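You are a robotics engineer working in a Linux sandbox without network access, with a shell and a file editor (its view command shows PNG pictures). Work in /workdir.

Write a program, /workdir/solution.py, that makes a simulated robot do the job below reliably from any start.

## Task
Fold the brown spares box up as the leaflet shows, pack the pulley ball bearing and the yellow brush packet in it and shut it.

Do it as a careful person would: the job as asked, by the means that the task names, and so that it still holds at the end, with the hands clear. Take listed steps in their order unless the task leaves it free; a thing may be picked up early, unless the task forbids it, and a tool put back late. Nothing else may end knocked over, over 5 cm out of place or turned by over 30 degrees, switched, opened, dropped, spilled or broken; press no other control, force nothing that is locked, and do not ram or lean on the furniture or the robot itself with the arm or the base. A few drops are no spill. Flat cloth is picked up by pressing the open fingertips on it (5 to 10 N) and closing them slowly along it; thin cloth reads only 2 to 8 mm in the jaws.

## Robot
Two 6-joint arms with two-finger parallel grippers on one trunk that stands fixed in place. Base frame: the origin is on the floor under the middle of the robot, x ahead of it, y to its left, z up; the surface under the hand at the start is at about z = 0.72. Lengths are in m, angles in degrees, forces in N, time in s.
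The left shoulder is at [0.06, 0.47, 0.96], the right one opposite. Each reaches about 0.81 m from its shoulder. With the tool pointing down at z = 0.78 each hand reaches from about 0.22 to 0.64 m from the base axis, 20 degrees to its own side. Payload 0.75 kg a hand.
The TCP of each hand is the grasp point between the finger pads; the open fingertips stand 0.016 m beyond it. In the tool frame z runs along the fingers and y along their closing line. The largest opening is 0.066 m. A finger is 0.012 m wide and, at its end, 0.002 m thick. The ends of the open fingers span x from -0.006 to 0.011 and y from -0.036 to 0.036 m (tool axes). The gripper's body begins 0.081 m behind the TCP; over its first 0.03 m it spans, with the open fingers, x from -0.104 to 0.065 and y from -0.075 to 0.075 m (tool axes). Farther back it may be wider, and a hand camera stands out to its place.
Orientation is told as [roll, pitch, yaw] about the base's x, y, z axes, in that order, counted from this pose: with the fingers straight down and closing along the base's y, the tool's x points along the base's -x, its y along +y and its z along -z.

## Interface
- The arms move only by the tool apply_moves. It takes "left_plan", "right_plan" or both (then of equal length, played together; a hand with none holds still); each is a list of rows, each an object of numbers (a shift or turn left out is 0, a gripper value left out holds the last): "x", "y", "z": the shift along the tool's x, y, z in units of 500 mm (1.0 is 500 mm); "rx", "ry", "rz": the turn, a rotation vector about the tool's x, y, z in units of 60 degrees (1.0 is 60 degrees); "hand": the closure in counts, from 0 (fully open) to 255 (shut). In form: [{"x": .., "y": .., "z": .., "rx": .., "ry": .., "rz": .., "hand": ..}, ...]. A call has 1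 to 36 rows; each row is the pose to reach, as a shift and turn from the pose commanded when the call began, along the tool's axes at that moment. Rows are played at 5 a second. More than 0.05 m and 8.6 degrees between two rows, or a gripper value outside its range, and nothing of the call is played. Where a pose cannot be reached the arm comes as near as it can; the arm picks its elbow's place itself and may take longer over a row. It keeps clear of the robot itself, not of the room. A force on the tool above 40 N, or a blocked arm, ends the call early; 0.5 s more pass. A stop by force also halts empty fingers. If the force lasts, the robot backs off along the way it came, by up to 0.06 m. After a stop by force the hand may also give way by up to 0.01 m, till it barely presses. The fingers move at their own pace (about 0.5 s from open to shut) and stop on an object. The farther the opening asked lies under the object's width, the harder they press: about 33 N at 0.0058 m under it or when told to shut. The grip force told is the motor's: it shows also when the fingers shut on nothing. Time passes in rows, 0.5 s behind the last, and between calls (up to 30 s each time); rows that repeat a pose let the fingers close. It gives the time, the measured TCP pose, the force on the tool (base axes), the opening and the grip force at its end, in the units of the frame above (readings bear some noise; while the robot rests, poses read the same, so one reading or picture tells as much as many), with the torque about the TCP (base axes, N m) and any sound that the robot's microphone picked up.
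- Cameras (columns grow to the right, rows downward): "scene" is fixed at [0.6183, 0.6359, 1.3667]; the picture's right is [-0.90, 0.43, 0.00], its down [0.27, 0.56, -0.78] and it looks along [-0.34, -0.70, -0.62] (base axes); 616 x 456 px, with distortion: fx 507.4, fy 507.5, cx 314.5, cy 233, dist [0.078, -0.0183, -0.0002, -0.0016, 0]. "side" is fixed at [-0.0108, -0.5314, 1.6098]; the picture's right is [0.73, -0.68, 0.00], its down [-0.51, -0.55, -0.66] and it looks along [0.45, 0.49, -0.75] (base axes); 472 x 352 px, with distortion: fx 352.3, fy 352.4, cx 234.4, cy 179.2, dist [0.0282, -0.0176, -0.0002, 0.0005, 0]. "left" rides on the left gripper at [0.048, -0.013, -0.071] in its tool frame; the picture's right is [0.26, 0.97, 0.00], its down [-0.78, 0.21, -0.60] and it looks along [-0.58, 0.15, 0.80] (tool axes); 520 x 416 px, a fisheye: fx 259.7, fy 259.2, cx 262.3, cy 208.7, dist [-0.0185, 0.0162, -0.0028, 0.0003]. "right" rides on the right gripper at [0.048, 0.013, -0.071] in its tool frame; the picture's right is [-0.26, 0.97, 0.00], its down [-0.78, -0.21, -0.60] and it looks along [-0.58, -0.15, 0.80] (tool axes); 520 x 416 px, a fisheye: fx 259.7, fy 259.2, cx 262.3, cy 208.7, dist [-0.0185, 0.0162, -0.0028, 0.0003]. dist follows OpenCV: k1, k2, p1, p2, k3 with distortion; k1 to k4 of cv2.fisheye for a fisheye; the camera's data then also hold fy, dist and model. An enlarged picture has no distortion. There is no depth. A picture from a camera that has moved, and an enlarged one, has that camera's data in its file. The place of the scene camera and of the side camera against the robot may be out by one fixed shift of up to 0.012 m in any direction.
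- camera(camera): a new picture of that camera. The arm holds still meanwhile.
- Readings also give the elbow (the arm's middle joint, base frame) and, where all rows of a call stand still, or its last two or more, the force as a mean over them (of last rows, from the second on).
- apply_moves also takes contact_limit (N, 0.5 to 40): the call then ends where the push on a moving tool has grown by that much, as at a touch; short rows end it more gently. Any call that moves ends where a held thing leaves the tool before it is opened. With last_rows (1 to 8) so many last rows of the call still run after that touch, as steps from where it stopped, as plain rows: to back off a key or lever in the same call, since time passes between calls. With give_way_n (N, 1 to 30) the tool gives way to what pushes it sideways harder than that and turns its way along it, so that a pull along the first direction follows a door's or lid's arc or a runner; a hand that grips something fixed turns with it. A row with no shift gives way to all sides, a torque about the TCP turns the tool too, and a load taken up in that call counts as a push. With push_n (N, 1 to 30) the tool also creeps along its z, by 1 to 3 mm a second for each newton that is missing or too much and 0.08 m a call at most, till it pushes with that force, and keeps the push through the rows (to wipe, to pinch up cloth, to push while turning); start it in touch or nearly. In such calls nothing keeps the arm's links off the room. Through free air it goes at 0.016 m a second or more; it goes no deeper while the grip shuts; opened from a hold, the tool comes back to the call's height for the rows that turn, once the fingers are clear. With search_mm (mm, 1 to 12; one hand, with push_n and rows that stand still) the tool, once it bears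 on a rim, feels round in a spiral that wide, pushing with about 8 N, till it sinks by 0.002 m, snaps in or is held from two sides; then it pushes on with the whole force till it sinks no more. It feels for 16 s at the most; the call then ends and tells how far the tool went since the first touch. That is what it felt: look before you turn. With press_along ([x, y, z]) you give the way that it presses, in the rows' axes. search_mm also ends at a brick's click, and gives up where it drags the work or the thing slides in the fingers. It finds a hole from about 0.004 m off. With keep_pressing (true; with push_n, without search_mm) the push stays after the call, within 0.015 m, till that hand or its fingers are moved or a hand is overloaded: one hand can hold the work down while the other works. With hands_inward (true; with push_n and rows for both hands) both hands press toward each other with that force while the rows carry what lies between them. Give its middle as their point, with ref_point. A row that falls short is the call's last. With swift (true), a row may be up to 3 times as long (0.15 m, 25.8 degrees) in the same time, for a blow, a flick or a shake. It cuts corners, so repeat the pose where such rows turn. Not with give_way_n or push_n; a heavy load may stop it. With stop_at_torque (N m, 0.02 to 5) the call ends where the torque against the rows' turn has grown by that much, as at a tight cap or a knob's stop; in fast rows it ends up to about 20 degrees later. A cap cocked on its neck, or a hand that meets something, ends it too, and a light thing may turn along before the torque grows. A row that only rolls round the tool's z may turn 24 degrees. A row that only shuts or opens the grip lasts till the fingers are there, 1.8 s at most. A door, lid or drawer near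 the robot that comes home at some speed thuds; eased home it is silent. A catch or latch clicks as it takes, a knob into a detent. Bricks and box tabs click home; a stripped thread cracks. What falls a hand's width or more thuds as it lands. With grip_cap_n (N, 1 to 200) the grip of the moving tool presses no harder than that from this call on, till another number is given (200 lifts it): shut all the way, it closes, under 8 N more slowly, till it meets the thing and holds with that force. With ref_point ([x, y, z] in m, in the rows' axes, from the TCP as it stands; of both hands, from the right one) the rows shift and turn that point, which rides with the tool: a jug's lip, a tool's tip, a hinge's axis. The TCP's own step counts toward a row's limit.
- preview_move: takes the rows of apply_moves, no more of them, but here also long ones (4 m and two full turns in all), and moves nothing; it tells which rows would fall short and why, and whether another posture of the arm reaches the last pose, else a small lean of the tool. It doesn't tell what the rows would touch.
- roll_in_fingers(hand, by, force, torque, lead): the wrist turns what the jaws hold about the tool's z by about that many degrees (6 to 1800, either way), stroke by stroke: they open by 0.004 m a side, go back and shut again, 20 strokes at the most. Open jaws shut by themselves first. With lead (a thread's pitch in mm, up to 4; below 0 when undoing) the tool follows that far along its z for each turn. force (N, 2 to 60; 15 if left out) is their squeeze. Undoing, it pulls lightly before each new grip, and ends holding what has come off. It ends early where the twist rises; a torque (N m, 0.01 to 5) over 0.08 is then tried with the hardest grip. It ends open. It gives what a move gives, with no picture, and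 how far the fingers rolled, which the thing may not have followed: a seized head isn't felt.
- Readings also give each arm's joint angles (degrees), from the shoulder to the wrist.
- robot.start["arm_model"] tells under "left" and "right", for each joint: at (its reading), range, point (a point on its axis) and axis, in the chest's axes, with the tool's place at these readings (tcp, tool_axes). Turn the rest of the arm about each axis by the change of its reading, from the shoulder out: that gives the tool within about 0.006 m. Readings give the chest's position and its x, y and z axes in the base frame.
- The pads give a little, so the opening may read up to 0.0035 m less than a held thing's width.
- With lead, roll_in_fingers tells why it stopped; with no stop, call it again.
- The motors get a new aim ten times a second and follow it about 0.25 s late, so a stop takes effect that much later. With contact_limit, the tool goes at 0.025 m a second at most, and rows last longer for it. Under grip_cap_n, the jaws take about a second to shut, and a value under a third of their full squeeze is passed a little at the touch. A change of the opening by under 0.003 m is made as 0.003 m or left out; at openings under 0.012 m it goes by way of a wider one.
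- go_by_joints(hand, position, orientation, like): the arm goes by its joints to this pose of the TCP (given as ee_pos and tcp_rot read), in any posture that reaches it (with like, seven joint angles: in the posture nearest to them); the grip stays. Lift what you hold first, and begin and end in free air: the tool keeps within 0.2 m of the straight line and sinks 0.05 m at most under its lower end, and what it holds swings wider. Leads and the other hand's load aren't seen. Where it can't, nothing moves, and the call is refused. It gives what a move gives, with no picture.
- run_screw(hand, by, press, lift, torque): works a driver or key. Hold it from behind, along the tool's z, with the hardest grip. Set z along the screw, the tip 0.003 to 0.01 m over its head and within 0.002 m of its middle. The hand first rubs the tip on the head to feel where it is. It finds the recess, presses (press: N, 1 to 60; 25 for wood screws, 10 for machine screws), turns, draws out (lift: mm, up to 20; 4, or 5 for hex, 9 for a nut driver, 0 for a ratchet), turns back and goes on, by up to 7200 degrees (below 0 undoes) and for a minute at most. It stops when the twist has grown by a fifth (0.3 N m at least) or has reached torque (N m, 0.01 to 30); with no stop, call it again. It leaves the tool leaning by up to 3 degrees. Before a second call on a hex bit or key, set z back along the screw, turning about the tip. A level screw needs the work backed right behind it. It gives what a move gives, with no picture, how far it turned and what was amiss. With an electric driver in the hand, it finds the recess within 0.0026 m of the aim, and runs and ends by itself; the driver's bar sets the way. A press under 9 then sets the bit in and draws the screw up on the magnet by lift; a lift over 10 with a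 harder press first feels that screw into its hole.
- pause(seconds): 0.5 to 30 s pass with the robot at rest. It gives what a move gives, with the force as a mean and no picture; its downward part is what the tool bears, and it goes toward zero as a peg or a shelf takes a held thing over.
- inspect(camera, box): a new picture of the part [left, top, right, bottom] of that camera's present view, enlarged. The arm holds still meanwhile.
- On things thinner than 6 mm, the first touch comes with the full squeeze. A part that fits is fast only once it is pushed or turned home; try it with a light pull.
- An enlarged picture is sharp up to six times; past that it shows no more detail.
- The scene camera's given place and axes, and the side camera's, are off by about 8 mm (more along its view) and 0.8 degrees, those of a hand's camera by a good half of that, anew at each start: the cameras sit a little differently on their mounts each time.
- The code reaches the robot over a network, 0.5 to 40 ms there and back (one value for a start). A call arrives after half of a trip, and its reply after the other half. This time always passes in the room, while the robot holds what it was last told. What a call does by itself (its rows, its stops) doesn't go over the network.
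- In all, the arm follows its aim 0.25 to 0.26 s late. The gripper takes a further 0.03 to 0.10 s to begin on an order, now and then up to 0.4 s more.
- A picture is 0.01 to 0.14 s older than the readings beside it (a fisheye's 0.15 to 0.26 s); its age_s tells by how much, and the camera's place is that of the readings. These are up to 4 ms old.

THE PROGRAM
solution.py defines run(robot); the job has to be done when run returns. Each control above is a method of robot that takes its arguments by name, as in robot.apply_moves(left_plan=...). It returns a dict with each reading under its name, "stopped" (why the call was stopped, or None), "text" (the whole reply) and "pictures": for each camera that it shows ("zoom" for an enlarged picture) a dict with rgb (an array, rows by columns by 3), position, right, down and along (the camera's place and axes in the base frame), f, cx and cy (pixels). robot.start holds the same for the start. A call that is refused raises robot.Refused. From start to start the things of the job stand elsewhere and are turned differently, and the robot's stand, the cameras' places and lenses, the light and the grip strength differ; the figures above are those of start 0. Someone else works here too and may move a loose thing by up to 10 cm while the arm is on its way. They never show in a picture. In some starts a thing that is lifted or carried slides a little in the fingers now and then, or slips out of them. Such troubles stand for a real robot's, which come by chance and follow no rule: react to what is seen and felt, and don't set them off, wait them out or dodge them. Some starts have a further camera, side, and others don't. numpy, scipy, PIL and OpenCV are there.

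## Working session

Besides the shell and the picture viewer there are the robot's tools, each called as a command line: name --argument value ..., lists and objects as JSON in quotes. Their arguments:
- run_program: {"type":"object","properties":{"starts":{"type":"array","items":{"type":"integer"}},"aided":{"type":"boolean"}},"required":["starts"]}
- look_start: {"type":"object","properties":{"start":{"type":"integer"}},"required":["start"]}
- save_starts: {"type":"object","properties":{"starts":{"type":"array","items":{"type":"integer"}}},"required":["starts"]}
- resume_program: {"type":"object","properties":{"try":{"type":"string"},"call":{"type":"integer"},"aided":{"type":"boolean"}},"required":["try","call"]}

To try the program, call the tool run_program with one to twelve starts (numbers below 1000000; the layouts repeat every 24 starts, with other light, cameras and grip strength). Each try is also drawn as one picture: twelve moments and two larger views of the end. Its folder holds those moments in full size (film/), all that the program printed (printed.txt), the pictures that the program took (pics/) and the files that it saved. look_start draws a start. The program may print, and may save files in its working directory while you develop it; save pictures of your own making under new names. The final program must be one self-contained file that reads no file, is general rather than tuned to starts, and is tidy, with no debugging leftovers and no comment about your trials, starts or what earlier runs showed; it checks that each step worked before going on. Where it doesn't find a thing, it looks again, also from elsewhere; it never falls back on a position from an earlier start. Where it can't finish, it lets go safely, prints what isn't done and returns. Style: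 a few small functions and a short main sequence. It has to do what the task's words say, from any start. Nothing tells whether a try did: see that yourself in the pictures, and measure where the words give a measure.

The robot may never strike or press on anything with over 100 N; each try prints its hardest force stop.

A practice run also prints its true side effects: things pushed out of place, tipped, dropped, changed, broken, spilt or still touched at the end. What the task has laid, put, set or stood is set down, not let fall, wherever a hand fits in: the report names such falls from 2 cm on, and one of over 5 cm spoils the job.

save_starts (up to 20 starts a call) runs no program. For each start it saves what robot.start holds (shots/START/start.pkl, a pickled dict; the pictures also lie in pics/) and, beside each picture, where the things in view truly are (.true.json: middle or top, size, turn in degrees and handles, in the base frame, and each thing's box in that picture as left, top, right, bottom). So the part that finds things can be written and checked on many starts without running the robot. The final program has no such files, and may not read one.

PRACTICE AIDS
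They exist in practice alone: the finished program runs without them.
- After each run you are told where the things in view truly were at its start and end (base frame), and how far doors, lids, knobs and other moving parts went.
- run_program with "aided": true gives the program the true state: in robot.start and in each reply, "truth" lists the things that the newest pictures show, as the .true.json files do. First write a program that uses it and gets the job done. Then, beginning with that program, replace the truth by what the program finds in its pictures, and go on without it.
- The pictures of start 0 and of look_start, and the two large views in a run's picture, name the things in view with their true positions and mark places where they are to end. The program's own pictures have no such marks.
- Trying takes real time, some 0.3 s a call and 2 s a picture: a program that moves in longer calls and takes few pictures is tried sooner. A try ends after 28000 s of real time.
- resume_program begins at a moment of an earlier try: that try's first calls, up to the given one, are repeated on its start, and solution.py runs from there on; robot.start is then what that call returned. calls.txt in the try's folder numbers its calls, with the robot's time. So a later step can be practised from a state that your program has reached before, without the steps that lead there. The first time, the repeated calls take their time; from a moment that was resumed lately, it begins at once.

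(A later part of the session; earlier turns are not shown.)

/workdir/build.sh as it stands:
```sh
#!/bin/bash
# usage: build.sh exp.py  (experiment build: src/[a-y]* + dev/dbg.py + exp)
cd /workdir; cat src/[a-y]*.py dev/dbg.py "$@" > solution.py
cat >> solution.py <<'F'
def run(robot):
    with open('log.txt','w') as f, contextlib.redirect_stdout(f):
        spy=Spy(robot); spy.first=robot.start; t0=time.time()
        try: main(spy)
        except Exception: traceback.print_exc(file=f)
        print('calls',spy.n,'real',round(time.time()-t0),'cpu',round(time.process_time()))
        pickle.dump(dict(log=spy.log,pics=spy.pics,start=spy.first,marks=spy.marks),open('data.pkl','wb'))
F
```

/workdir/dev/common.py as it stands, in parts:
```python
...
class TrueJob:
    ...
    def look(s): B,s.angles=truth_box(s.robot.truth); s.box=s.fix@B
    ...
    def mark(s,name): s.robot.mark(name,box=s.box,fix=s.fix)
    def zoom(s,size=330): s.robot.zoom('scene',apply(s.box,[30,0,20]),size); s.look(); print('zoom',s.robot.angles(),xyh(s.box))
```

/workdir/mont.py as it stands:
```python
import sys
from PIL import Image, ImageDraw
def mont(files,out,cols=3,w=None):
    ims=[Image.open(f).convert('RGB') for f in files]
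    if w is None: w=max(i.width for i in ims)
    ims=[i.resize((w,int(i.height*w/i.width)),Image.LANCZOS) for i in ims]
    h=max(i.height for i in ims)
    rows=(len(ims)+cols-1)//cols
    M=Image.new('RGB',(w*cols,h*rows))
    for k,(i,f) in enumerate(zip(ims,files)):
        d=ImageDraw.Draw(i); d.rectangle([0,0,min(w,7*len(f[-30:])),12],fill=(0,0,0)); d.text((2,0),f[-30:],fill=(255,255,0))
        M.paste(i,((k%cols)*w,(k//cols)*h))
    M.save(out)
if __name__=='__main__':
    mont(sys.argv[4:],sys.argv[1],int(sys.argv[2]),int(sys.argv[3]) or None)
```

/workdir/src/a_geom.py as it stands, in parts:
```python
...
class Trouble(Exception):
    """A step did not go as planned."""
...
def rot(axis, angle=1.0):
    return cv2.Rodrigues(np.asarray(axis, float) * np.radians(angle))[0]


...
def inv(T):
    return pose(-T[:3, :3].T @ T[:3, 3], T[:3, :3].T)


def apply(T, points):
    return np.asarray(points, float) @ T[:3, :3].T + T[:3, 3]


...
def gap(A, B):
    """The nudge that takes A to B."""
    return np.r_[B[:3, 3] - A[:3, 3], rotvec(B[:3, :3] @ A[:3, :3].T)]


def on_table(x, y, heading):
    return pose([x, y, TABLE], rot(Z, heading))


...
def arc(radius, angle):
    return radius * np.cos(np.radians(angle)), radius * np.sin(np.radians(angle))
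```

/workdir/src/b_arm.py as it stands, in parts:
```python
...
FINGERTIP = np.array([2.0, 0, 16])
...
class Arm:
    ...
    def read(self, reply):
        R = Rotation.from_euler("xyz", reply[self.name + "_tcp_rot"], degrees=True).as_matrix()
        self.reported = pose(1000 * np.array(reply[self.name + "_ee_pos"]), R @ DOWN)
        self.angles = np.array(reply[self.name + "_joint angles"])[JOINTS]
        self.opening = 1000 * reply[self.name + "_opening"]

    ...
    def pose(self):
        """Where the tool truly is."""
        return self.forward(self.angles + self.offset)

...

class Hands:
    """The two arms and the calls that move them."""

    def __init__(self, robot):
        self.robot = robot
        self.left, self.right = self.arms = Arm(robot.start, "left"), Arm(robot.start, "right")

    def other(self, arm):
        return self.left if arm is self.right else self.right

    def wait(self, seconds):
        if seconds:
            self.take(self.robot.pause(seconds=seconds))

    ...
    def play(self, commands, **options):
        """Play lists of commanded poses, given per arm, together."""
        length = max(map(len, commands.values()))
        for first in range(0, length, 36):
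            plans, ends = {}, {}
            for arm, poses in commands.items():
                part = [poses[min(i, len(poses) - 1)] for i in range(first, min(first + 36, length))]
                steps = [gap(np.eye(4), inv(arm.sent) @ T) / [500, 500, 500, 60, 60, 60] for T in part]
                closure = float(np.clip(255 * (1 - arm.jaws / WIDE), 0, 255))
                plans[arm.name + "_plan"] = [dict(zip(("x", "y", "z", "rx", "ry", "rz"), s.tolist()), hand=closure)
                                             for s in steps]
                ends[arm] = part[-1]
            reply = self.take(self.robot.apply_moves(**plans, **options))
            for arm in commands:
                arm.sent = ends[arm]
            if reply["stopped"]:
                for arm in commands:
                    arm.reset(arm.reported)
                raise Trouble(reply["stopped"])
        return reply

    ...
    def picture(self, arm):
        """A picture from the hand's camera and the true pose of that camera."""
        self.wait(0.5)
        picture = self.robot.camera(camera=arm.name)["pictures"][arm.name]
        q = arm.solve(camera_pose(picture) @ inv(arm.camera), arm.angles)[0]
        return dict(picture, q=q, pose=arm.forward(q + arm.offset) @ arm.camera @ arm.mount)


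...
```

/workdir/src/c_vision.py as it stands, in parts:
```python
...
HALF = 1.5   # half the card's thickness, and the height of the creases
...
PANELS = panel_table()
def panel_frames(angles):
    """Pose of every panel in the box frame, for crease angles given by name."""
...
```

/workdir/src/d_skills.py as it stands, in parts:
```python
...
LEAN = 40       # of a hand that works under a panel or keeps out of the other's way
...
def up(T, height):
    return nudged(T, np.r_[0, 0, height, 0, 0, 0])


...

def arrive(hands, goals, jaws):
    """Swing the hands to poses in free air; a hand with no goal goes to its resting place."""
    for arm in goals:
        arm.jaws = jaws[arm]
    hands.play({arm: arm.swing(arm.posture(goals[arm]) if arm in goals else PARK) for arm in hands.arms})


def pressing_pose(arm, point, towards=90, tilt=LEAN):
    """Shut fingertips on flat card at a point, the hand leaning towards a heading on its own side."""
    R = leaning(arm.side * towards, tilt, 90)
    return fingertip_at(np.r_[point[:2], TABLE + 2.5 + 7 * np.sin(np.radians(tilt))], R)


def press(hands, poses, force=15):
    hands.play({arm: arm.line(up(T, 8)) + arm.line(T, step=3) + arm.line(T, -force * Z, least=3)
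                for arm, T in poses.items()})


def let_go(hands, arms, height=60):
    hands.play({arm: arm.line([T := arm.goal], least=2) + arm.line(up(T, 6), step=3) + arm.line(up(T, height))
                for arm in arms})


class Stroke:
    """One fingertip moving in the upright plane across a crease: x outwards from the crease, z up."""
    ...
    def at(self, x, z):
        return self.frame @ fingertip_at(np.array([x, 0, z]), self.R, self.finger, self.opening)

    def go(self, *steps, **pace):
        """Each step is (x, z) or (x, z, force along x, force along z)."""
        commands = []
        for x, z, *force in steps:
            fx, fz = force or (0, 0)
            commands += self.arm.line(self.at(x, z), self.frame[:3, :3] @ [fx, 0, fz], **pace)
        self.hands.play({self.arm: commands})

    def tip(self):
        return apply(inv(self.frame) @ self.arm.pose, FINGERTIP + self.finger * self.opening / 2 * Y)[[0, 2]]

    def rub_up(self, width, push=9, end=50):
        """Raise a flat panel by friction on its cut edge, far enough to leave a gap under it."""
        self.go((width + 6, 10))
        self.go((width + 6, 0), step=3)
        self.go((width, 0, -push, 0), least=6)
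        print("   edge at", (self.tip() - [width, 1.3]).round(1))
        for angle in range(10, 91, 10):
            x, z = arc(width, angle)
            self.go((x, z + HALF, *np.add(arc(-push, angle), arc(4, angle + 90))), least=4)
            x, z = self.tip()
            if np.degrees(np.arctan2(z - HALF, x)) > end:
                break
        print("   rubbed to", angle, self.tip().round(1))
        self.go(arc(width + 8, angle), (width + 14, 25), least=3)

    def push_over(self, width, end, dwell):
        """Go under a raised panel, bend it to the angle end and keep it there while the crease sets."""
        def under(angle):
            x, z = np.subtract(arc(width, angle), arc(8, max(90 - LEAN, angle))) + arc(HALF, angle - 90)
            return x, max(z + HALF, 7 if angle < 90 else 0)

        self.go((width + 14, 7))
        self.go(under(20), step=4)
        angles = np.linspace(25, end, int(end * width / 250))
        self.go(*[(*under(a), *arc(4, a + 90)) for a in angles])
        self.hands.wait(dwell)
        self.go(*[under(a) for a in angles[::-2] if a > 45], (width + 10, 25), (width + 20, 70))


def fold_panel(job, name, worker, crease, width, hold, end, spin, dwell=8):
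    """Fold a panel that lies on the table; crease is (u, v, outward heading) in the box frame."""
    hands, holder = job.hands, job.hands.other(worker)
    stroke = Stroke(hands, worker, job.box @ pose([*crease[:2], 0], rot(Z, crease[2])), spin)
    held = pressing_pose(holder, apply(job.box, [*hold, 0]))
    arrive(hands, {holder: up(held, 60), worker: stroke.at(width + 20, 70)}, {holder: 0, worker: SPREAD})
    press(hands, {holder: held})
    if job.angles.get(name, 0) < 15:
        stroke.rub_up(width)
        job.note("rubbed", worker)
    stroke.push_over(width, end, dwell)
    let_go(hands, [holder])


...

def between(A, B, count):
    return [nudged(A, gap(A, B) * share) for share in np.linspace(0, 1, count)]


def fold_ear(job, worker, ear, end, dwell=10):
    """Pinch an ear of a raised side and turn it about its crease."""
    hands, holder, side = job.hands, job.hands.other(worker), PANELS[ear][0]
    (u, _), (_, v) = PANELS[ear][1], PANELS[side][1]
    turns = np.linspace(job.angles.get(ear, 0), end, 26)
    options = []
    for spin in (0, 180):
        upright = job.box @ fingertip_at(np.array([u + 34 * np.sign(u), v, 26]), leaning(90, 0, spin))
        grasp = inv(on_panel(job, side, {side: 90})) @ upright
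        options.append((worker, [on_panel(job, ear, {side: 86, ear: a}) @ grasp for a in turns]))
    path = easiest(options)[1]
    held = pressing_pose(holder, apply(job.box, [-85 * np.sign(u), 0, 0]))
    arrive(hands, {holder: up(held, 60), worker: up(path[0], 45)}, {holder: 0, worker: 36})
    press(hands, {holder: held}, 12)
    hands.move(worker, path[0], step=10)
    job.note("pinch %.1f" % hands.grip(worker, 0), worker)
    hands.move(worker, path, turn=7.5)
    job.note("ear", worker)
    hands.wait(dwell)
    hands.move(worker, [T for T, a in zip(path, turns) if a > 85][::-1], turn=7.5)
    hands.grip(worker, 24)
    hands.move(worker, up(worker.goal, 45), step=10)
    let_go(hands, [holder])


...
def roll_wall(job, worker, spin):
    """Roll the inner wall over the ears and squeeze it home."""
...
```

```bash
cd /workdir && python - <<'E'
s=open('src/b_arm.py').read()
s=s.replace('''        length = max(map(len, commands.values()))
''','''        commands = {arm: short_steps(arm.sent, poses) for arm, poses in commands.items()}
        length = max(map(len, commands.values()))
''')
s=s.replace('''class Hands:
''','''def short_steps(begin, poses):
    """The poses, with more put in between wherever one row could not make the step."""
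    rows = []
    for a, b in zip([begin, *poses], poses):
        d = gap(a, b)
        rows += between(a, b, 2 + int(max(np.linalg.norm(d[:3]) / 45, np.linalg.norm(d[3:]) / 8.3)))[1:]
    return rows


class Hands:
''')
open('src/b_arm.py','w').write(s)
s=open('src/d_skills.py').read()
i=s.index("def between("); j=s.index("def fold_ear(")
blk=s[i:j]; s=s[:i]+s[j:]
i=s.index("def up("); j=s.index("def arrive(")
blk2=s[i:j]; s=s[:i]+s[j:]
g=open('src/a_geom.py').read()
g=g.replace("def on_table(",blk+blk2+"def on_table(")
open('src/a_geom.py','w').write(g)
i=s.index("    def tip(self):"); j=s.index("def fold_panel(")
s=s[:i]+'''    def tip(self):
        """Distance and angle of the fingertip from the crease."""
        x, _, z = apply(inv(self.frame) @ self.arm.pose, FINGERTIP + self.finger * self.opening / 2 * Y)
        return np.hypot(x, z - HALF), np.degrees(np.arctan2(z - HALF, x))

    def get_under(self, width, push):
        """Slip the fingertip under a panel; one that lies flat is first rubbed up by its cut edge."""
        for _ in range(4):
            self.go((width + 5, 10))
            self.go((width + 5, 0), step=3)
            self.go((width, 0, -9, 0), least=6)
            trace = [self.tip()]
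            for angle in np.r_[0, 240 / width, 480 / width, 20:80:10]:
                if self.tip()[0] < width - 7:
                    print("   under", np.round(trace).astype(int).tolist())
                    return self.tip()[1]
                if self.tip()[1] > 50:
                    break
                x, z = arc(width, angle)
                self.go((x, z + HALF, *np.add(arc(-push, angle), arc(120 / width, angle + 90))), least=3)
                trace.append(self.tip())
            print("   rubbed", np.round(trace).astype(int).tolist())
            self.go(arc(width + 8, angle), (width + 14, 25), least=3)
        raise Trouble("the fingertip did not get under the card")

    def push_over(self, width, begin, end, dwell):
        """From under a panel, bend it to the angle end and keep it there while the crease sets."""
        def under(angle):
            x, z = np.subtract(arc(width, angle), arc(9, max(90 - LEAN, angle))) + arc(HALF, angle - 90)
            return x, max(z + HALF, 7 if angle < 90 else 0)

        angles = np.linspace(max(begin, 25), end, int(end * width / 250))
        self.go(*[(*under(a), *arc(min(4, 150 / width), a + 90)) for a in angles])
        self.hands.wait(dwell)
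        self.go(*[under(a) for a in angles[::-2] if a > 45], (width + 10, 25), (width + 20, 70))


'''+s[j:]
s=s.replace('''    if job.angles.get(name, 0) < 15:
        stroke.rub_up(width)
        job.note("rubbed", worker)
    stroke.push_over(width, end, dwell)
''','''    begin = stroke.get_under(width, 5 if name == "front" else 9)
    job.note("under", worker)
    stroke.push_over(width, begin, end, dwell)
''')
open('src/d_skills.py','w').write(s)
E
cat > dev/e9.py <<'E'
def main(robot):
    job=TrueJob(robot,21,'ears'); h=job.hands; L,R=h.arms
    fold_panel(job,'front',R,(-61.5,0,180),82.5,(10,0),105,180,dwell=3); job.zoom(250); h.picture(R); job.mark('front')
    note=job.note
    def n2(t,a): note(t,a); job.zoom(220) if t in('(-37, 42, -1, -5)','op 40','op 20','squeezed') else 0
    job.note=n2
    roll_wall(job,R,180); h.picture(R); arrive(h,{},{}); job.zoom(250); job.mark('rolled')
E
./build.sh dev/common.py dev/e9.py
```

```text
(no output)
```

resume_program --try "021_start3" --call 166 --aided true

```text
start 3: the program ran to its end; ended at 450 s after 42 calls; force stops 0; side effects: none; picture: runs/024_start3/film.png
truly, at the start (base frame, m): brown spares box middle [0.324, -0.033, 0.721], turned -92.0 degrees; pulley ball bearing middle [0.393, 0.183, 0.731], turned 169.0 degrees; brown spares box inside top [0.325, -0.033, 0.723], turned -92.0 degrees; yellow brush packet middle [0.416, -0.233, 0.731], turned -55.0 degrees; brown spares box right back ear middle [0.401, -0.136, 0.721], turned to 0.0 degrees (shut 90.0, open 0.0); brown spares box right side middle [0.32, -0.134, 0.721], turned to 0.0 degrees (shut 90.0, open 0.0); brown spares box right lid wing middle [0.48, -0.129, 0.721], turned to 0.0 degrees (shut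 90.0, open 0.0); brown spares box left side middle [0.327, 0.068, 0.721], turned to 0.0 degrees (shut 90.0, open 0.0); brown spares box right front ear middle [0.238, -0.131, 0.721], turned to -0.0 degrees (shut 90.0, open 0.0); brown spares box left back ear middle [0.407, 0.065, 0.721], turned to 0.0 degrees (shut 90.0, open 0.0); brown spares box back wall middle [0.405, -0.035, 0.721], turned to -0.0 degrees (shut 90.0, open 0.0); brown spares box left front ear middle [0.244, 0.071, 0.721], turned to -0.0 degrees (shut 90.0, open 0.0); brown spares box lid middle [0.481, -0.038, 0.721], turned to -0.0 degrees (shut 90.0, open 0.0); brown spares box left lid wing middle [0.486, 0.053, 0.721], turned to 0.0 degrees (shut 90.0, open 0.0); brown spares box front wall middle [0.242, -0.03, 0.721], turned to -0.0 degrees (shut 90.0, open 0.0); brown spares box wall top middle [0.219, -0.03, 0.721], turned to -0.0 degrees (shut 90.0, open 0.0)
truly, at the end (base frame, m): brown spares box middle [0.345, 0.021, 0.721], turned 1.0 degrees; pulley ball bearing middle [0.325, 0.38, 0.731], turned 169.0 degrees; brown spares box inside top [0.345, 0.022, 0.723], turned 1.0 degrees; yellow brush packet middle [0.323, -0.381, 0.731], turned -54.0 degrees; brown spares box lid flap middle [0.342, 0.249, 0.722], turned to -0.0 degrees (shut 90.0, open 0.0); brown spares box lid middle [0.343, 0.178, 0.722], turned to -0.0 degrees (shut 90.0, open 0.0); brown spares box right lid wing middle [0.434, 0.182, 0.722], turned to 0.1 degrees (shut 90.0, open 0.0); brown spares box left lid wing middle [0.252, 0.179, 0.722], turned to 0.1 degrees (shut 90.0, open 0.0); leaflet middle [0.635, -0.406, 0.853], turned -93.0 degrees; brown spares box inner wall middle [0.346, -0.106, 0.723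], turned to 1.0 degrees (shut 90.0, open 0.0); brown spares box back wall middle [0.344, 0.102, 0.722], turned to 0.0 degrees (shut 90.0, open 0.0); brown spares box right back ear middle [0.405, 0.08, 0.742], turned to 90.3 degrees (shut 90.0, open 0.0); brown spares box left back ear middle [0.283, 0.079, 0.743], turned to 87.3 degrees (shut 90.0, open 0.0); brown spares box wall top middle [0.346, -0.083, 0.722], turned to 1.2 degrees (shut 90.0, open 0.0); brown spares box front wall middle [0.346, -0.061, 0.722], turned to 0.7 degrees (shut 90.0, open 0.0); brown spares box right front ear middle [0.404, -0.037, 0.742], turned to 90.3 degrees (shut 90.0, open 0.0)
truly, parts that move: brown spares box right back ear turns from 90 (shut) to 0 (open) degrees: 0 at the start, 0 to 90.4 on the way, 90.3 at the end; brown spares box right side turns from 90 (shut) to 0 (open) degrees: 0 at the start, 0 to 86.2 on the way, 86.2 at the end; brown spares box right lid wing turns from 90 (shut) to 0 (open) degrees: 0 at the start, 0 to 0.1 on the way, 0.1 at the end; brown spares box left side turns from 90 (shut) to 0 (open) degrees: 0 at the start, 0 to 85.1 on the way, 85.1 at the end; brown spares box right front ear turns from 90 (shut) to 0 (open) degrees: -0 at the start, -0 to 90.4 on the way, 90.3 at the end; brown spares box left back ear turns from 90 (shut) to 0 (open) degrees: 0 at the start, 0 to 87.4 on the way, 87.3 at the end; brown spares box back wall turns from 90 (shut) to 0 (open) degrees: -0 at the start, -0 to 0.2 on the way, 0 at the end; brown spares box left front ear turns from 90 (shut) to 0 (open) degrees: -0 at the start, -0 to 87.3 on the way, 87.3 at the end
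```

```bash
cd /workdir && r=$(ls -d runs/* | tail -1); cat $r/log.txt | sed 's/LBE=[0-9]* //;s/RBE=[0-9]* //;s/box (array//'; python mont.py /tmp/m.png 4 480 $(ls $r/pics/*.png | grep -v /000_)
```

```text
   under [[83, 1], [84, 1], [83, 3], [72, 8]]
#174 under r err [10.8 12.8  1.9] F [ 4. -4. -8.] op 49.8 front=1 rim=1 inner=1 LS=85 LFE=87 RS=86 RFE=90 ([343.,  23.,  91.]), 0)
zoom front=1 rim=1 inner=1 LS=85 LFE=87 RS=86 RFE=90 [339.4  21.9  91.2]
MARK front call 181
#184 behind r err [ 0.   0.5 -1.1] F [ 2. -1.  5.] op 49.8 front=1 rim=1 inner=1 LS=85 LFE=87 RS=86 RFE=90 ([344.,  22.,  91.]), 0)
#185 (40, 58, -3, 0) r err [8.4 5.5 2. ] F [-8.  7.  2.] op 49.8 front=1 rim=1 inner=1 LS=85 LFE=87 RS=86 RFE=90 ([344.,  22.,  91.]), 0)
#186 (15, 64, -4, 0) r err [10.7  9.1  2.6] F [-9.  6.  2.] op 49.8 front=1 rim=1 inner=1 LS=85 LFE=87 RS=86 RFE=90 ([344.,  22.,  91.]), 0)
#187 (-5, 66, -5, 0) r err [13.3 11.4  4. ] F [-10.   6.   2.] op 49.8 front=1 rim=1 inner=1 LS=85 LFE=87 RS=86 RFE=90 ([344.,  22.,  91.]), 0)
#188 (-20, 62, -4, -2) r err [10.  11.4  0.6] F [-10.   7.   2.] op 49.8 front=1 rim=1 inner=1 LS=85 LFE=87 RS=86 RFE=90 ([344.,  22.,  91.]), 0)
#189 (-33, 52, -3, -4) r err [ 6.5  9.2 -2.9] F [-10.   6.   3.] op 49.8 front=1 rim=1 inner=1 LS=85 LFE=87 RS=86 RFE=90 ([344.,  21.,  91.]), 0)
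#190 (-37, 42, -1, -5) r err [ 1.7  5.3 -3.8] F [-7.  6.  3.] op 49.8 front=1 rim=1 inner=1 LS=85 LFE=87 RS=86 RFE=90 ([344.,  21.,  91.]), 0)
zoom front=1 rim=1 inner=1 LS=85 LFE=87 RS=86 RFE=90 [340.4  20.9  91.2]
#192 (-36, 32, 0, -5) r err [-1.2  4.1 -5.7] F [ 2. -1.  4.] op 49.8 front=1 rim=1 inner=1 LS=85 LFE=87 RS=86 RFE=90 ([344.,  21.,  91.]), 0)
#193 (-32, 22, 0, -4) r err [-3.8  0.9 -4.3] F [ 2. -2.  4.] op 49.8 front=1 rim=1 inner=1 LS=85 LFE=87 RS=86 RFE=90 ([344.,  21.,  91.]), 0)
#194 op 40 r err [ 0.5 -2.7  0.5] F [-10.   7.   3.] op 39.7 front=1 rim=1 inner=1 LS=85 LFE=87 RS=86 RFE=90 ([344.,  21.,  91.]), 0)
zoom front=1 rim=1 inner=1 LS=85 LFE=87 RS=86 RFE=90 [340.4  20.9  91.2]
#196 op 30 r err [-0.9 -0.   0.7] F [-11.   8.   3.] op 29.8 front=1 rim=1 inner=1 LS=85 LFE=87 RS=86 RFE=90 ([344.,  21.,  91.]), 0)
#197 op 20 r err [-0.6  0.2 -1.8] F [ 14. -10.  -6.] op 19.8 front=1 rim=1 inner=1 LS=85 LFE=87 RS=86 RFE=90 ([344.,  21.,  91.]), 0)
zoom front=1 rim=1 inner=1 LS=85 LFE=87 RS=86 RFE=90 [340.4  20.9  91.2]
#199 op 10 r err [-1.  -0.4 -2.1] F [13. -9. -7.] op 9.7 front=1 rim=1 inner=1 LS=85 LFE=87 RS=86 RFE=90 ([344.,  21.,  91.]), 0)
#200 squeezed r err [-1.6 -0.4 -2. ] F [ 3. -2. -6.] op 0.0 front=1 rim=1 inner=1 LS=85 LFE=87 RS=86 RFE=90 ([344.,  21.,  91.]), 0)
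zoom front=1 rim=1 inner=1 LS=85 LFE=87 RS=86 RFE=90 [340.4  20.9  91.2]
zoom front=1 rim=1 inner=1 LS=85 LFE=87 RS=86 RFE=90 [341.4  20.9  91.2]
MARK rolled call 208
calls 208 real 85 cpu 1
```

View /tmp/m.png

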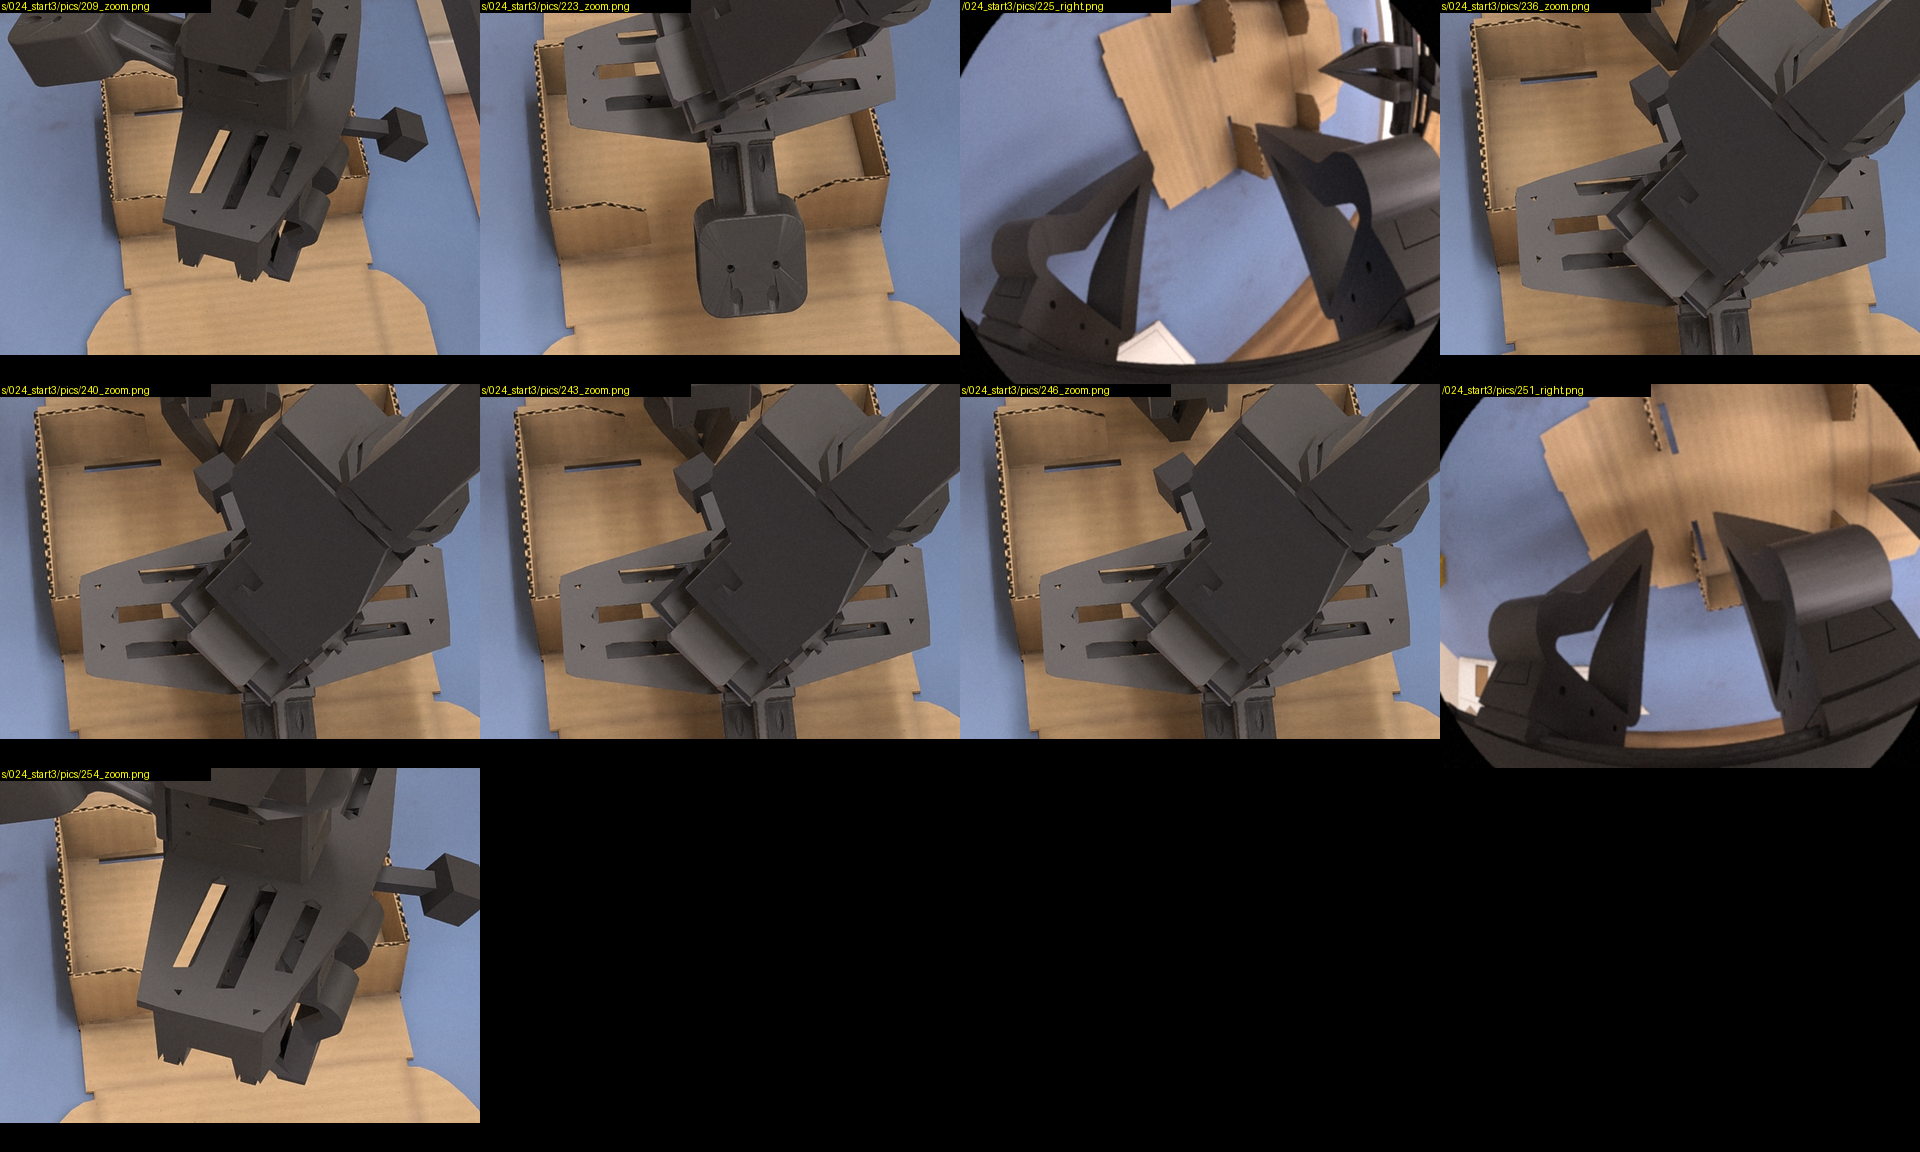

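```bash
cd /workdir && python - <<'E'
s=open('src/d_skills.py').read()
i=s.index("    def tip(self):"); j=s.index("    def push_over(")
s=s[:i]+'''    def tip(self):
        return apply(inv(self.frame) @ self.arm.pose, FINGERTIP + self.finger * self.opening / 2 * Y)

    def get_under(self, width, push):
        """Slip the fingertip under a panel; one that lies flat is first rubbed up by its cut edge."""
        frame = self.frame
        for _ in range(5):
            self.go((width + 5, 10))
            self.go((width + 5, 0), step=3)
            self.go((width, 0, -9, 0), least=6)
            trace = [self.tip()]
            if self.tip()[0] > width - 5:
                self.frame = frame @ pose(self.tip() * Y)
                self.go((width, 2, -push, 100 / width), least=3)
                trace.append(self.tip())
            under = self.tip()[0] < width - 5
            for angle in () if under else np.r_[240 / width, 480 / width, 20:80:10]:
                x, z = arc(width, angle)
                self.go((x, z + HALF, *np.add(arc(-push, angle), arc(120 / width, angle + 90))), least=3)
                x, _, z = self.tip()
                trace.append(self.tip())
                if z > 1.2 * x:
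                    break
            print("   under" if under else "   rubbed", np.round(trace).astype(int).tolist())
            self.frame = frame
            if under:
                return
            self.go(arc(width + 8, angle), (width + 14, 25), least=3)
        raise Trouble("the fingertip did not get under the card")

'''+s[j:]
s=s.replace("def push_over(self, width, begin, end, dwell)","def push_over(self, width, end, dwell)").replace("np.linspace(max(begin, 25), end,","np.linspace(900 / width, end,").replace("begin = stroke.get_under","stroke.get_under").replace("push_over(width, begin, end","push_over(width, end")
s=s.replace('5 if name == "front" else 9','7 if name == "front" else 9')
open('src/d_skills.py','w').write(s)
E
sed -i "s/job.mark('front')/job.mark('front'); assert job.angles['front']>20/" dev/e9.py; ./build.sh dev/common.py dev/e9.py
cat > show.sh <<'E'
#!/bin/bash
# last run's log (angles that are not of interest can be cut with $1)
cd /workdir; r=$(ls -d runs/* | tail -1); sed -E "s/box \(array//; s/ +/ /g; s/(${1:-XX})=[-0-9]* //g" $r/log.txt
E
chmod +x show.sh
```

```text
(no output)
```

resume_program --try "021_start3" --call 166 --aided true

```text
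start 3: the program ran to its end; ended at 455 s after 57 calls; force stops 0; side effects: spares box is still touched; picture: runs/025_start3/film.png
truly, at the start (base frame, m): brown spares box middle [0.324, -0.033, 0.721], turned -92.0 degrees; pulley ball bearing middle [0.393, 0.183, 0.731], turned 169.0 degrees; brown spares box inside top [0.325, -0.033, 0.723], turned -92.0 degrees; yellow brush packet middle [0.416, -0.233, 0.731], turned -55.0 degrees; brown spares box right back ear middle [0.401, -0.136, 0.721], turned to 0.0 degrees (shut 90.0, open 0.0); brown spares box right side middle [0.32, -0.134, 0.721], turned to 0.0 degrees (shut 90.0, open 0.0); brown spares box right lid wing middle [0.48, -0.129, 0.721], turned to 0.0 degrees (shut 90.0, open 0.0); brown spares box left side middle [0.327, 0.068, 0.721], turned to 0.0 degrees (shut 90.0, open 0.0); brown spares box right front ear middle [0.238, -0.131, 0.721], turned to -0.0 degrees (shut 90.0, open 0.0); brown spares box left back ear middle [0.407, 0.065, 0.721], turned to 0.0 degrees (shut 90.0, open 0.0); brown spares box back wall middle [0.405, -0.035, 0.721], turned to -0.0 degrees (shut 90.0, open 0.0); brown spares box left front ear middle [0.244, 0.071, 0.721], turned to -0.0 degrees (shut 90.0, open 0.0); brown spares box lid middle [0.481, -0.038, 0.721], turned to -0.0 degrees (shut 90.0, open 0.0); brown spares box left lid wing middle [0.486, 0.053, 0.721], turned to 0.0 degrees (shut 90.0, open 0.0); brown spares box front wall middle [0.242, -0.03, 0.721], turned to -0.0 degrees (shut 90.0, open 0.0); brown spares box wall top middle [0.219, -0.03, 0.721], turned to -0.0 degrees (shut 90.0, open 0.0)
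truly, at the end (base frame, m): brown spares box middle [0.345, 0.023, 0.721], turned 1.0 degrees; pulley ball bearing middle [0.325, 0.38, 0.731], turned 169.0 degrees; brown spares box inside top [0.344, 0.025, 0.723], turned 1.0 degrees; yellow brush packet middle [0.323, -0.381, 0.731], turned -54.0 degrees; brown spares box inner wall middle [0.347, -0.103, 0.723], turned to 1.2 degrees (shut 90.0, open 0.0); brown spares box back wall middle [0.343, 0.105, 0.721], turned to 0.1 degrees (shut 90.0, open 0.0); brown spares box wall top middle [0.346, -0.081, 0.722], turned to 1.3 degrees (shut 90.0, open 0.0); brown spares box left back ear middle [0.282, 0.081, 0.743], turned to 87.3 degrees (shut 90.0, open 0.0); brown spares box right back ear middle [0.404, 0.083, 0.742], turned to 90.3 degrees (shut 90.0, open 0.0); brown spares box front wall middle [0.346, -0.058, 0.722], turned to 0.7 degrees (shut 90.0, open 0.0); brown spares box left side middle [0.261, 0.022, 0.741], turned to 85.0 degrees (shut 90.0, open 0.0); brown spares box right side middle [0.427, 0.025, 0.741], turned to 86.2 degrees (shut 90.0, open 0.0); brown spares box left front ear middle [0.287, -0.037, 0.743], turned to 87.3 degrees (shut 90.0, open 0.0); brown spares box right front ear middle [0.404, -0.034, 0.742], turned to 90.3 degrees (shut 90.0, open 0.0); brown spares box lid middle [0.342, 0.181, 0.722], turned to 0.2 degrees (shut 90.0, open 0.0); brown spares box left lid wing middle [0.25, 0.181, 0.722], turned to 0.1 degrees (shut 90.0, open 0.0)
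truly, parts that move: brown spares box right back ear turns from 90 (shut) to 0 (open) degrees: 0 at the start, 0 to 90.4 on the way, 90.3 at the end; brown spares box right side turns from 90 (shut) to 0 (open) degrees: 0 at the start, 0 to 86.2 on the way, 86.2 at the end; brown spares box right lid wing turns from 90 (shut) to 0 (open) degrees: 0 at the start, 0 to 0.1 on the way, 0.1 at the end; brown spares box left side turns from 90 (shut) to 0 (open) degrees: 0 at the start, 0 to 85.1 on the way, 85 at the end; brown spares box right front ear turns from 90 (shut) to 0 (open) degrees: -0 at the start, -0 to 90.4 on the way, 90.3 at the end; brown spares box left back ear turns from 90 (shut) to 0 (open) degrees: 0 at the start, 0 to 87.4 on the way, 87.3 at the end; brown spares box back wall turns from 90 (shut) to 0 (open) degrees: -0 at the start, -0 to 0.1 on the way, 0.1 at the end; brown spares box left front ear turns from 90 (shut) to 0 (open) degrees: -0 at the start, -0 to 87.3 on the way, 87.3 at the end
```

```bash
cd /workdir && ./show.sh 'LBE|RBE'
```

```text
 rubbed [[83, 2, 2], [83, -1, 2], [83, 0, 4], [83, 0, 9], [61, -18, 30], [57, -15, 44], [51, -16, 54], [43, -14, 62]]
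 rubbed [[83, 2, 2], [83, 0, 3], [83, 0, 3], [83, -1, 9], [61, -17, 32], [57, -14, 44], [51, -15, 55], [44, -14, 62]]
 rubbed [[83, 2, 3], [83, 0, 3], [83, 0, 3], [83, 1, 9], [61, -16, 31], [58, -15, 43], [51, -14, 54], [44, -15, 62]]
 rubbed [[83, 1, 2], [83, 0, 3], [83, 0, 4], [83, 0, 9], [61, -17, 31], [57, -16, 43], [52, -14, 55], [43, -16, 62]]
 rubbed [[83, 0, 2], [83, 0, 3], [83, 1, 4], [70, -14, 11], [63, -15, 31], [58, -14, 43], [50, -14, 55], [43, -15, 62]]
Traceback (most recent call last):
 File "solution.py", line 778, in run
 try: main(spy)
 ~~~~^^^^^
 File "solution.py", line 770, in main
 fold_panel(job,'front',R,(-61.5,0,180),82.5,(10,0),105,180,dwell=3); job.zoom(250); h.picture(R); job.mark('front'); assert job.angles['front']>20
 ~~~~~~~~~~^^^^^^^^^^^^^^^^^^^^^^^^^^^^^^^^^^^^^^^^^^^^^^^^^^^^^^^^^
 File "solution.py", line 600, in fold_panel
 stroke.get_under(width, 7 if name == "front" else 9)
 ~~~~~~~~~~~~~~~~^^^^^^^^^^^^^^^^^^^^^^^^^^^^^^^^^^^^
 File "solution.py", line 579, in get_under
 raise Trouble("the fingertip did not get under the card")
<run_path>.Trouble: the fingertip did not get under the card
calls 223 real 89 cpu 1
```

```bash
cd /workdir && cat > dev/e10.py <<'E'
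def main(robot):
    job=TrueJob(robot,21,'ears'); h=job.hands; L,R=h.arms
    s=Stroke(h,R,job.box@pose([-61.5,0,0],rot(Z,180)),180); held=pressing_pose(L,apply(job.box,[10,0,0])); w=82.5
    arrive(h,{L:up(held,60),R:s.at(w+20,70)},{L:0,R:50}); press(h,{L:held})
    def say(t):
        job.look(); F=panel_frames(job.angles)[list(PANELS).index('inner')]; e=apply(F,[-144,0,1.5]); e=np.array([-61.5-e[0],e[2]])
        print(t,s.tip().round(1),'rel',(s.tip()[[0,2]]-e).round(1),[job.angles[k] for k in('front','rim','inner')],np.round(robot.last['right_force']),R.drift[:3].round(1)); return s.tip()[0]-e[0]
    for push,tilt in ((8,40),(13,40),(8,15)):
        print('trial',push,tilt); s=Stroke(h,R,job.box@pose([-61.5,0,0],rot(Z,180)),180,tilt)
        s.go((w-8,20),(w-8,2),step=6); s.go((w-8,15),(w+5,10)); s.go((w+5,0),step=3); s.go((w,0,-push,0),least=6); say('push')
        for z in (2,4,6,7.5,9,10.5,12,14,16,19):
            s.go((np.sqrt(w*w-z*z),z,-push,1),least=2)
            if say(z)<-5: break
        s.go((w+10,z+3),(w+14,25))
    s.go((w+20,70)); let_go(h,[L])
E
./build.sh dev/common.py dev/e10.py
```

```text
(no output)
```

resume_program --try "021_start3" --call 166 --aided true

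```text
start 3: the program ran to its end; ended at 437 s after 45 calls; force stops 0; side effects: none; picture: runs/026_start3/film.png
truly, at the start (base frame, m): brown spares box middle [0.324, -0.033, 0.721], turned -92.0 degrees; pulley ball bearing middle [0.393, 0.183, 0.731], turned 169.0 degrees; brown spares box inside top [0.325, -0.033, 0.723], turned -92.0 degrees; yellow brush packet middle [0.416, -0.233, 0.731], turned -55.0 degrees; brown spares box right back ear middle [0.401, -0.136, 0.721], turned to 0.0 degrees (shut 90.0, open 0.0); brown spares box right side middle [0.32, -0.134, 0.721], turned to 0.0 degrees (shut 90.0, open 0.0); brown spares box right lid wing middle [0.48, -0.129, 0.721], turned to 0.0 degrees (shut 90.0, open 0.0); brown spares box left side middle [0.327, 0.068, 0.721], turned to 0.0 degrees (shut 90.0, open 0.0); brown spares box right front ear middle [0.238, -0.131, 0.721], turned to -0.0 degrees (shut 90.0, open 0.0); brown spares box left back ear middle [0.407, 0.065, 0.721], turned to 0.0 degrees (shut 90.0, open 0.0); brown spares box back wall middle [0.405, -0.035, 0.721], turned to -0.0 degrees (shut 90.0, open 0.0); brown spares box left front ear middle [0.244, 0.071, 0.721], turned to -0.0 degrees (shut 90.0, open 0.0); brown spares box lid middle [0.481, -0.038, 0.721], turned to -0.0 degrees (shut 90.0, open 0.0); brown spares box left lid wing middle [0.486, 0.053, 0.721], turned to 0.0 degrees (shut 90.0, open 0.0); brown spares box front wall middle [0.242, -0.03, 0.721], turned to -0.0 degrees (shut 90.0, open 0.0); brown spares box wall top middle [0.219, -0.03, 0.721], turned to -0.0 degrees (shut 90.0, open 0.0)
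truly, at the end (base frame, m): brown spares box middle [0.345, 0.023, 0.721], turned 1.0 degrees; pulley ball bearing middle [0.325, 0.38, 0.731], turned 169.0 degrees; brown spares box inside top [0.345, 0.025, 0.723], turned 1.0 degrees; yellow brush packet middle [0.323, -0.381, 0.731], turned -54.0 degrees; brown spares box left back ear middle [0.283, 0.082, 0.743], turned to 87.3 degrees (shut 90.0, open 0.0); brown spares box inner wall middle [0.346, -0.104, 0.722], turned to 0.4 degrees (shut 90.0, open 0.0); brown spares box right back ear middle [0.404, 0.082, 0.742], turned to 90.3 degrees (shut 90.0, open 0.0); brown spares box wall top middle [0.346, -0.081, 0.722], turned to 0.2 degrees (shut 90.0, open 0.0); brown spares box back wall middle [0.344, 0.104, 0.722], turned to 0.0 degrees (shut 90.0, open 0.0); brown spares box left side middle [0.261, 0.022, 0.741], turned to 85.1 degrees (shut 90.0, open 0.0); brown spares box right side middle [0.427, 0.024, 0.741], turned to 86.2 degrees (shut 90.0, open 0.0); brown spares box front wall middle [0.345, -0.058, 0.722], turned to 0.1 degrees (shut 90.0, open 0.0); brown spares box left front ear middle [0.286, -0.037, 0.743], turned to 87.3 degrees (shut 90.0, open 0.0); brown spares box right front ear middle [0.404, -0.034, 0.742], turned to 90.3 degrees (shut 90.0, open 0.0); brown spares box lid middle [0.343, 0.18, 0.722], turned to 0.2 degrees (shut 90.0, open 0.0); brown spares box left lid wing middle [0.252, 0.182, 0.722], turned to 0.1 degrees (shut 90.0, open 0.0)
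truly, parts that move: brown spares box right back ear turns from 90 (shut) to 0 (open) degrees: 0 at the start, 0 to 90.4 on the way, 90.3 at the end; brown spares box right side turns from 90 (shut) to 0 (open) degrees: 0 at the start, 0 to 86.2 on the way, 86.2 at the end; brown spares box right lid wing turns from 90 (shut) to 0 (open) degrees: 0 at the start, 0 to 0.1 on the way, 0.1 at the end; brown spares box left side turns from 90 (shut) to 0 (open) degrees: 0 at the start, 0 to 85.1 on the way, 85.1 at the end; brown spares box right front ear turns from 90 (shut) to 0 (open) degrees: -0 at the start, -0 to 90.4 on the way, 90.3 at the end; brown spares box left back ear turns from 90 (shut) to 0 (open) degrees: 0 at the start, 0 to 87.4 on the way, 87.3 at the end; brown spares box back wall turns from 90 (shut) to 0 (open) degrees: -0 at the start, -0 to 0.2 on the way, 0 at the end; brown spares box left front ear turns from 90 (shut) to 0 (open) degrees: -0 at the start, -0 to 87.3 on the way, 87.3 at the end
```

```bash
cd /workdir && ./show.sh 'LBE|RBE'
```

```text
trial 8 40
push [84.1 3.8 2.3] rel [1.6 0.9] [-0.0, 0.0, -0.1] [ -6. -19. 13.] [ 1. 1. -1.]
2 [83.8 3.3 2.9] rel [1.3 1.4] [-0.0, 0.0, -0.1] [ 5. -9. -6.] [ 1. -1. -0.4]
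4 [83.5 2.4 2.7] rel [1. 1.3] [-0.0, 0.0, -0.1] [ 8. -7. -10.] [ 1. -1. 0.1]
6 [83.6 1.1 2.8] rel [1.1 1.4] [-0.0, 0.0, -0.1] [ 9. -6. -8.] [ 1. -1. 0.5]
7.5 [83.4 -1.3 3.9] rel [0.9 2.5] [-0.0, 0.0, -0.1] [ 8. -6. -11.] [ 1. -1. 0.8]
9 [83.1 -0.9 6.4] rel [0.6 3.2] [0.3, 0.9, 0.9] [ 9. -6. -9.] [ 1. -1. 1.]
10.5 [83.1 -0.9 8.2] rel [0.7 3.2] [0.6, 1.9, 1.8] [ 8. -6. -10.] [ 1. -1. 1.]
12 [82.6 -1.4 10. ] rel [0.4 2.9] [1.0, 3.0, 2.9] [ 7. -7. -10.] [ 1. -1. 1.]
14 [82.5 -0.6 12.4] rel [0.6 2.8] [1.6, 4.3, 4.1] [ 7. -7. -10.] [ 1. -1. 1.]
16 [82.4 -1.6 13.3] rel [0.7 2.4] [1.9, 4.9, 4.7] [ 7. -7. -9.] [ 1. -1. 1.]
19 [81.3 -1.4 17.3] rel [0.4 2.6] [3.2, 6.4, 6.1] [ 6. -7. -8.] [ 1. -1. 0.9]
trial 13 40
push [82.7 2.4 3. ] rel [0.2 1.6] [0.0, -0.1, 0.0] [ -5. -24. 11.] [ 1. 1. -1.]
2 [82.6 2.3 2.4] rel [0.1 1. ] [0.0, -0.1, 0.0] [ 8. -15. -7.] [ 1. -1. -0.4]
4 [82.4 2.7 3.2] rel [-0.1 1.6] [0.1, -0.1, 0.0] [ 12. -13. -10.] [ 1. -1. 0.1]
6 [82.5 1.3 4.5] rel [0.1 1. ] [1.3, 0.1, 0.0] [ 8. -12. -10.] [ 1. -1. 0.5]
7.5 [82. 0.8 5.7] rel [-0.4 1.1] [1.5, 0.8, 0.5] [ 10. -11. -11.] [ 1. -1. 0.8]
9 [81.8 1.1 6.5] rel [-0.6 1.3] [1.5, 1.2, 0.9] [ 10. -9. -11.] [ 1. -1. 1.]
10.5 [ 52. -32.5 15.4] rel [-30.5 12.2] [0.0, 1.2, 1.3] [ 1. 2. -7.] [ 1. -1. 1.]
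trial 8 15
push [83.7 -0.9 1.5] rel [1.2 0.1] [-0.0, -0.1, 0.0] [ -8. -22. 12.] [ 1. 1. -1.]
2 [83.9 -1.2 1.5] rel [ 1.4 -0.1] [0.1, -0.1, 0.0] [ 1. -12. -7.] [ 1. -1. -0.8]
4 [84.1 -0.9 2.2] rel [1.6 0.3] [0.3, -0.1, 0.0] [ 5. -8. -9.] [ 1. -1. -0.7]
6 [83.6 -1.5 4. ] rel [1.1 0.5] [1.4, -0.1, 0.0] [ 2. -10. -9.] [ 1. -1. -0.7]
7.5 [83.5 -1.2 5.1] rel [1. 0.6] [2.0, 0.1, 0.0] [ 2. -11. -10.] [ 1. -1. -0.7]
9 [83.4 -1.3 5.8] rel [1. 0.3] [2.6, 0.4, 0.0] [ 4. -8. -9.] [ 1. -1. -0.8]
10.5 [83.1 -1. 8.1] rel [0.8 0.6] [2.9, 1.6, 1.0] [ 2. -11. -10.] [ 1. -1. -1.]
12 [82.8 -0.8 9.2] rel [0.6 0.8] [3.0, 2.1, 1.6] [ 0. -11. -9.] [ 1. -1. -1.]
14 [82.8 -0.8 11.4] rel [1. 0.3] [3.4, 3.7, 3.1] [ 2. -11. -8.] [ 1. -1. -1.]
16 [82.4 -1.4 13.7] rel [1. 0.6] [3.7, 4.8, 4.2] [ 2. -11. -8.] [ 1. -1. -1.]
19 [81. -0.6 17.9] rel [0.6 0.7] [4.5, 7.0, 6.4] [ 3. -10. -7.] [ 1. -1. -1.]
calls 211 real 80 cpu 1
```

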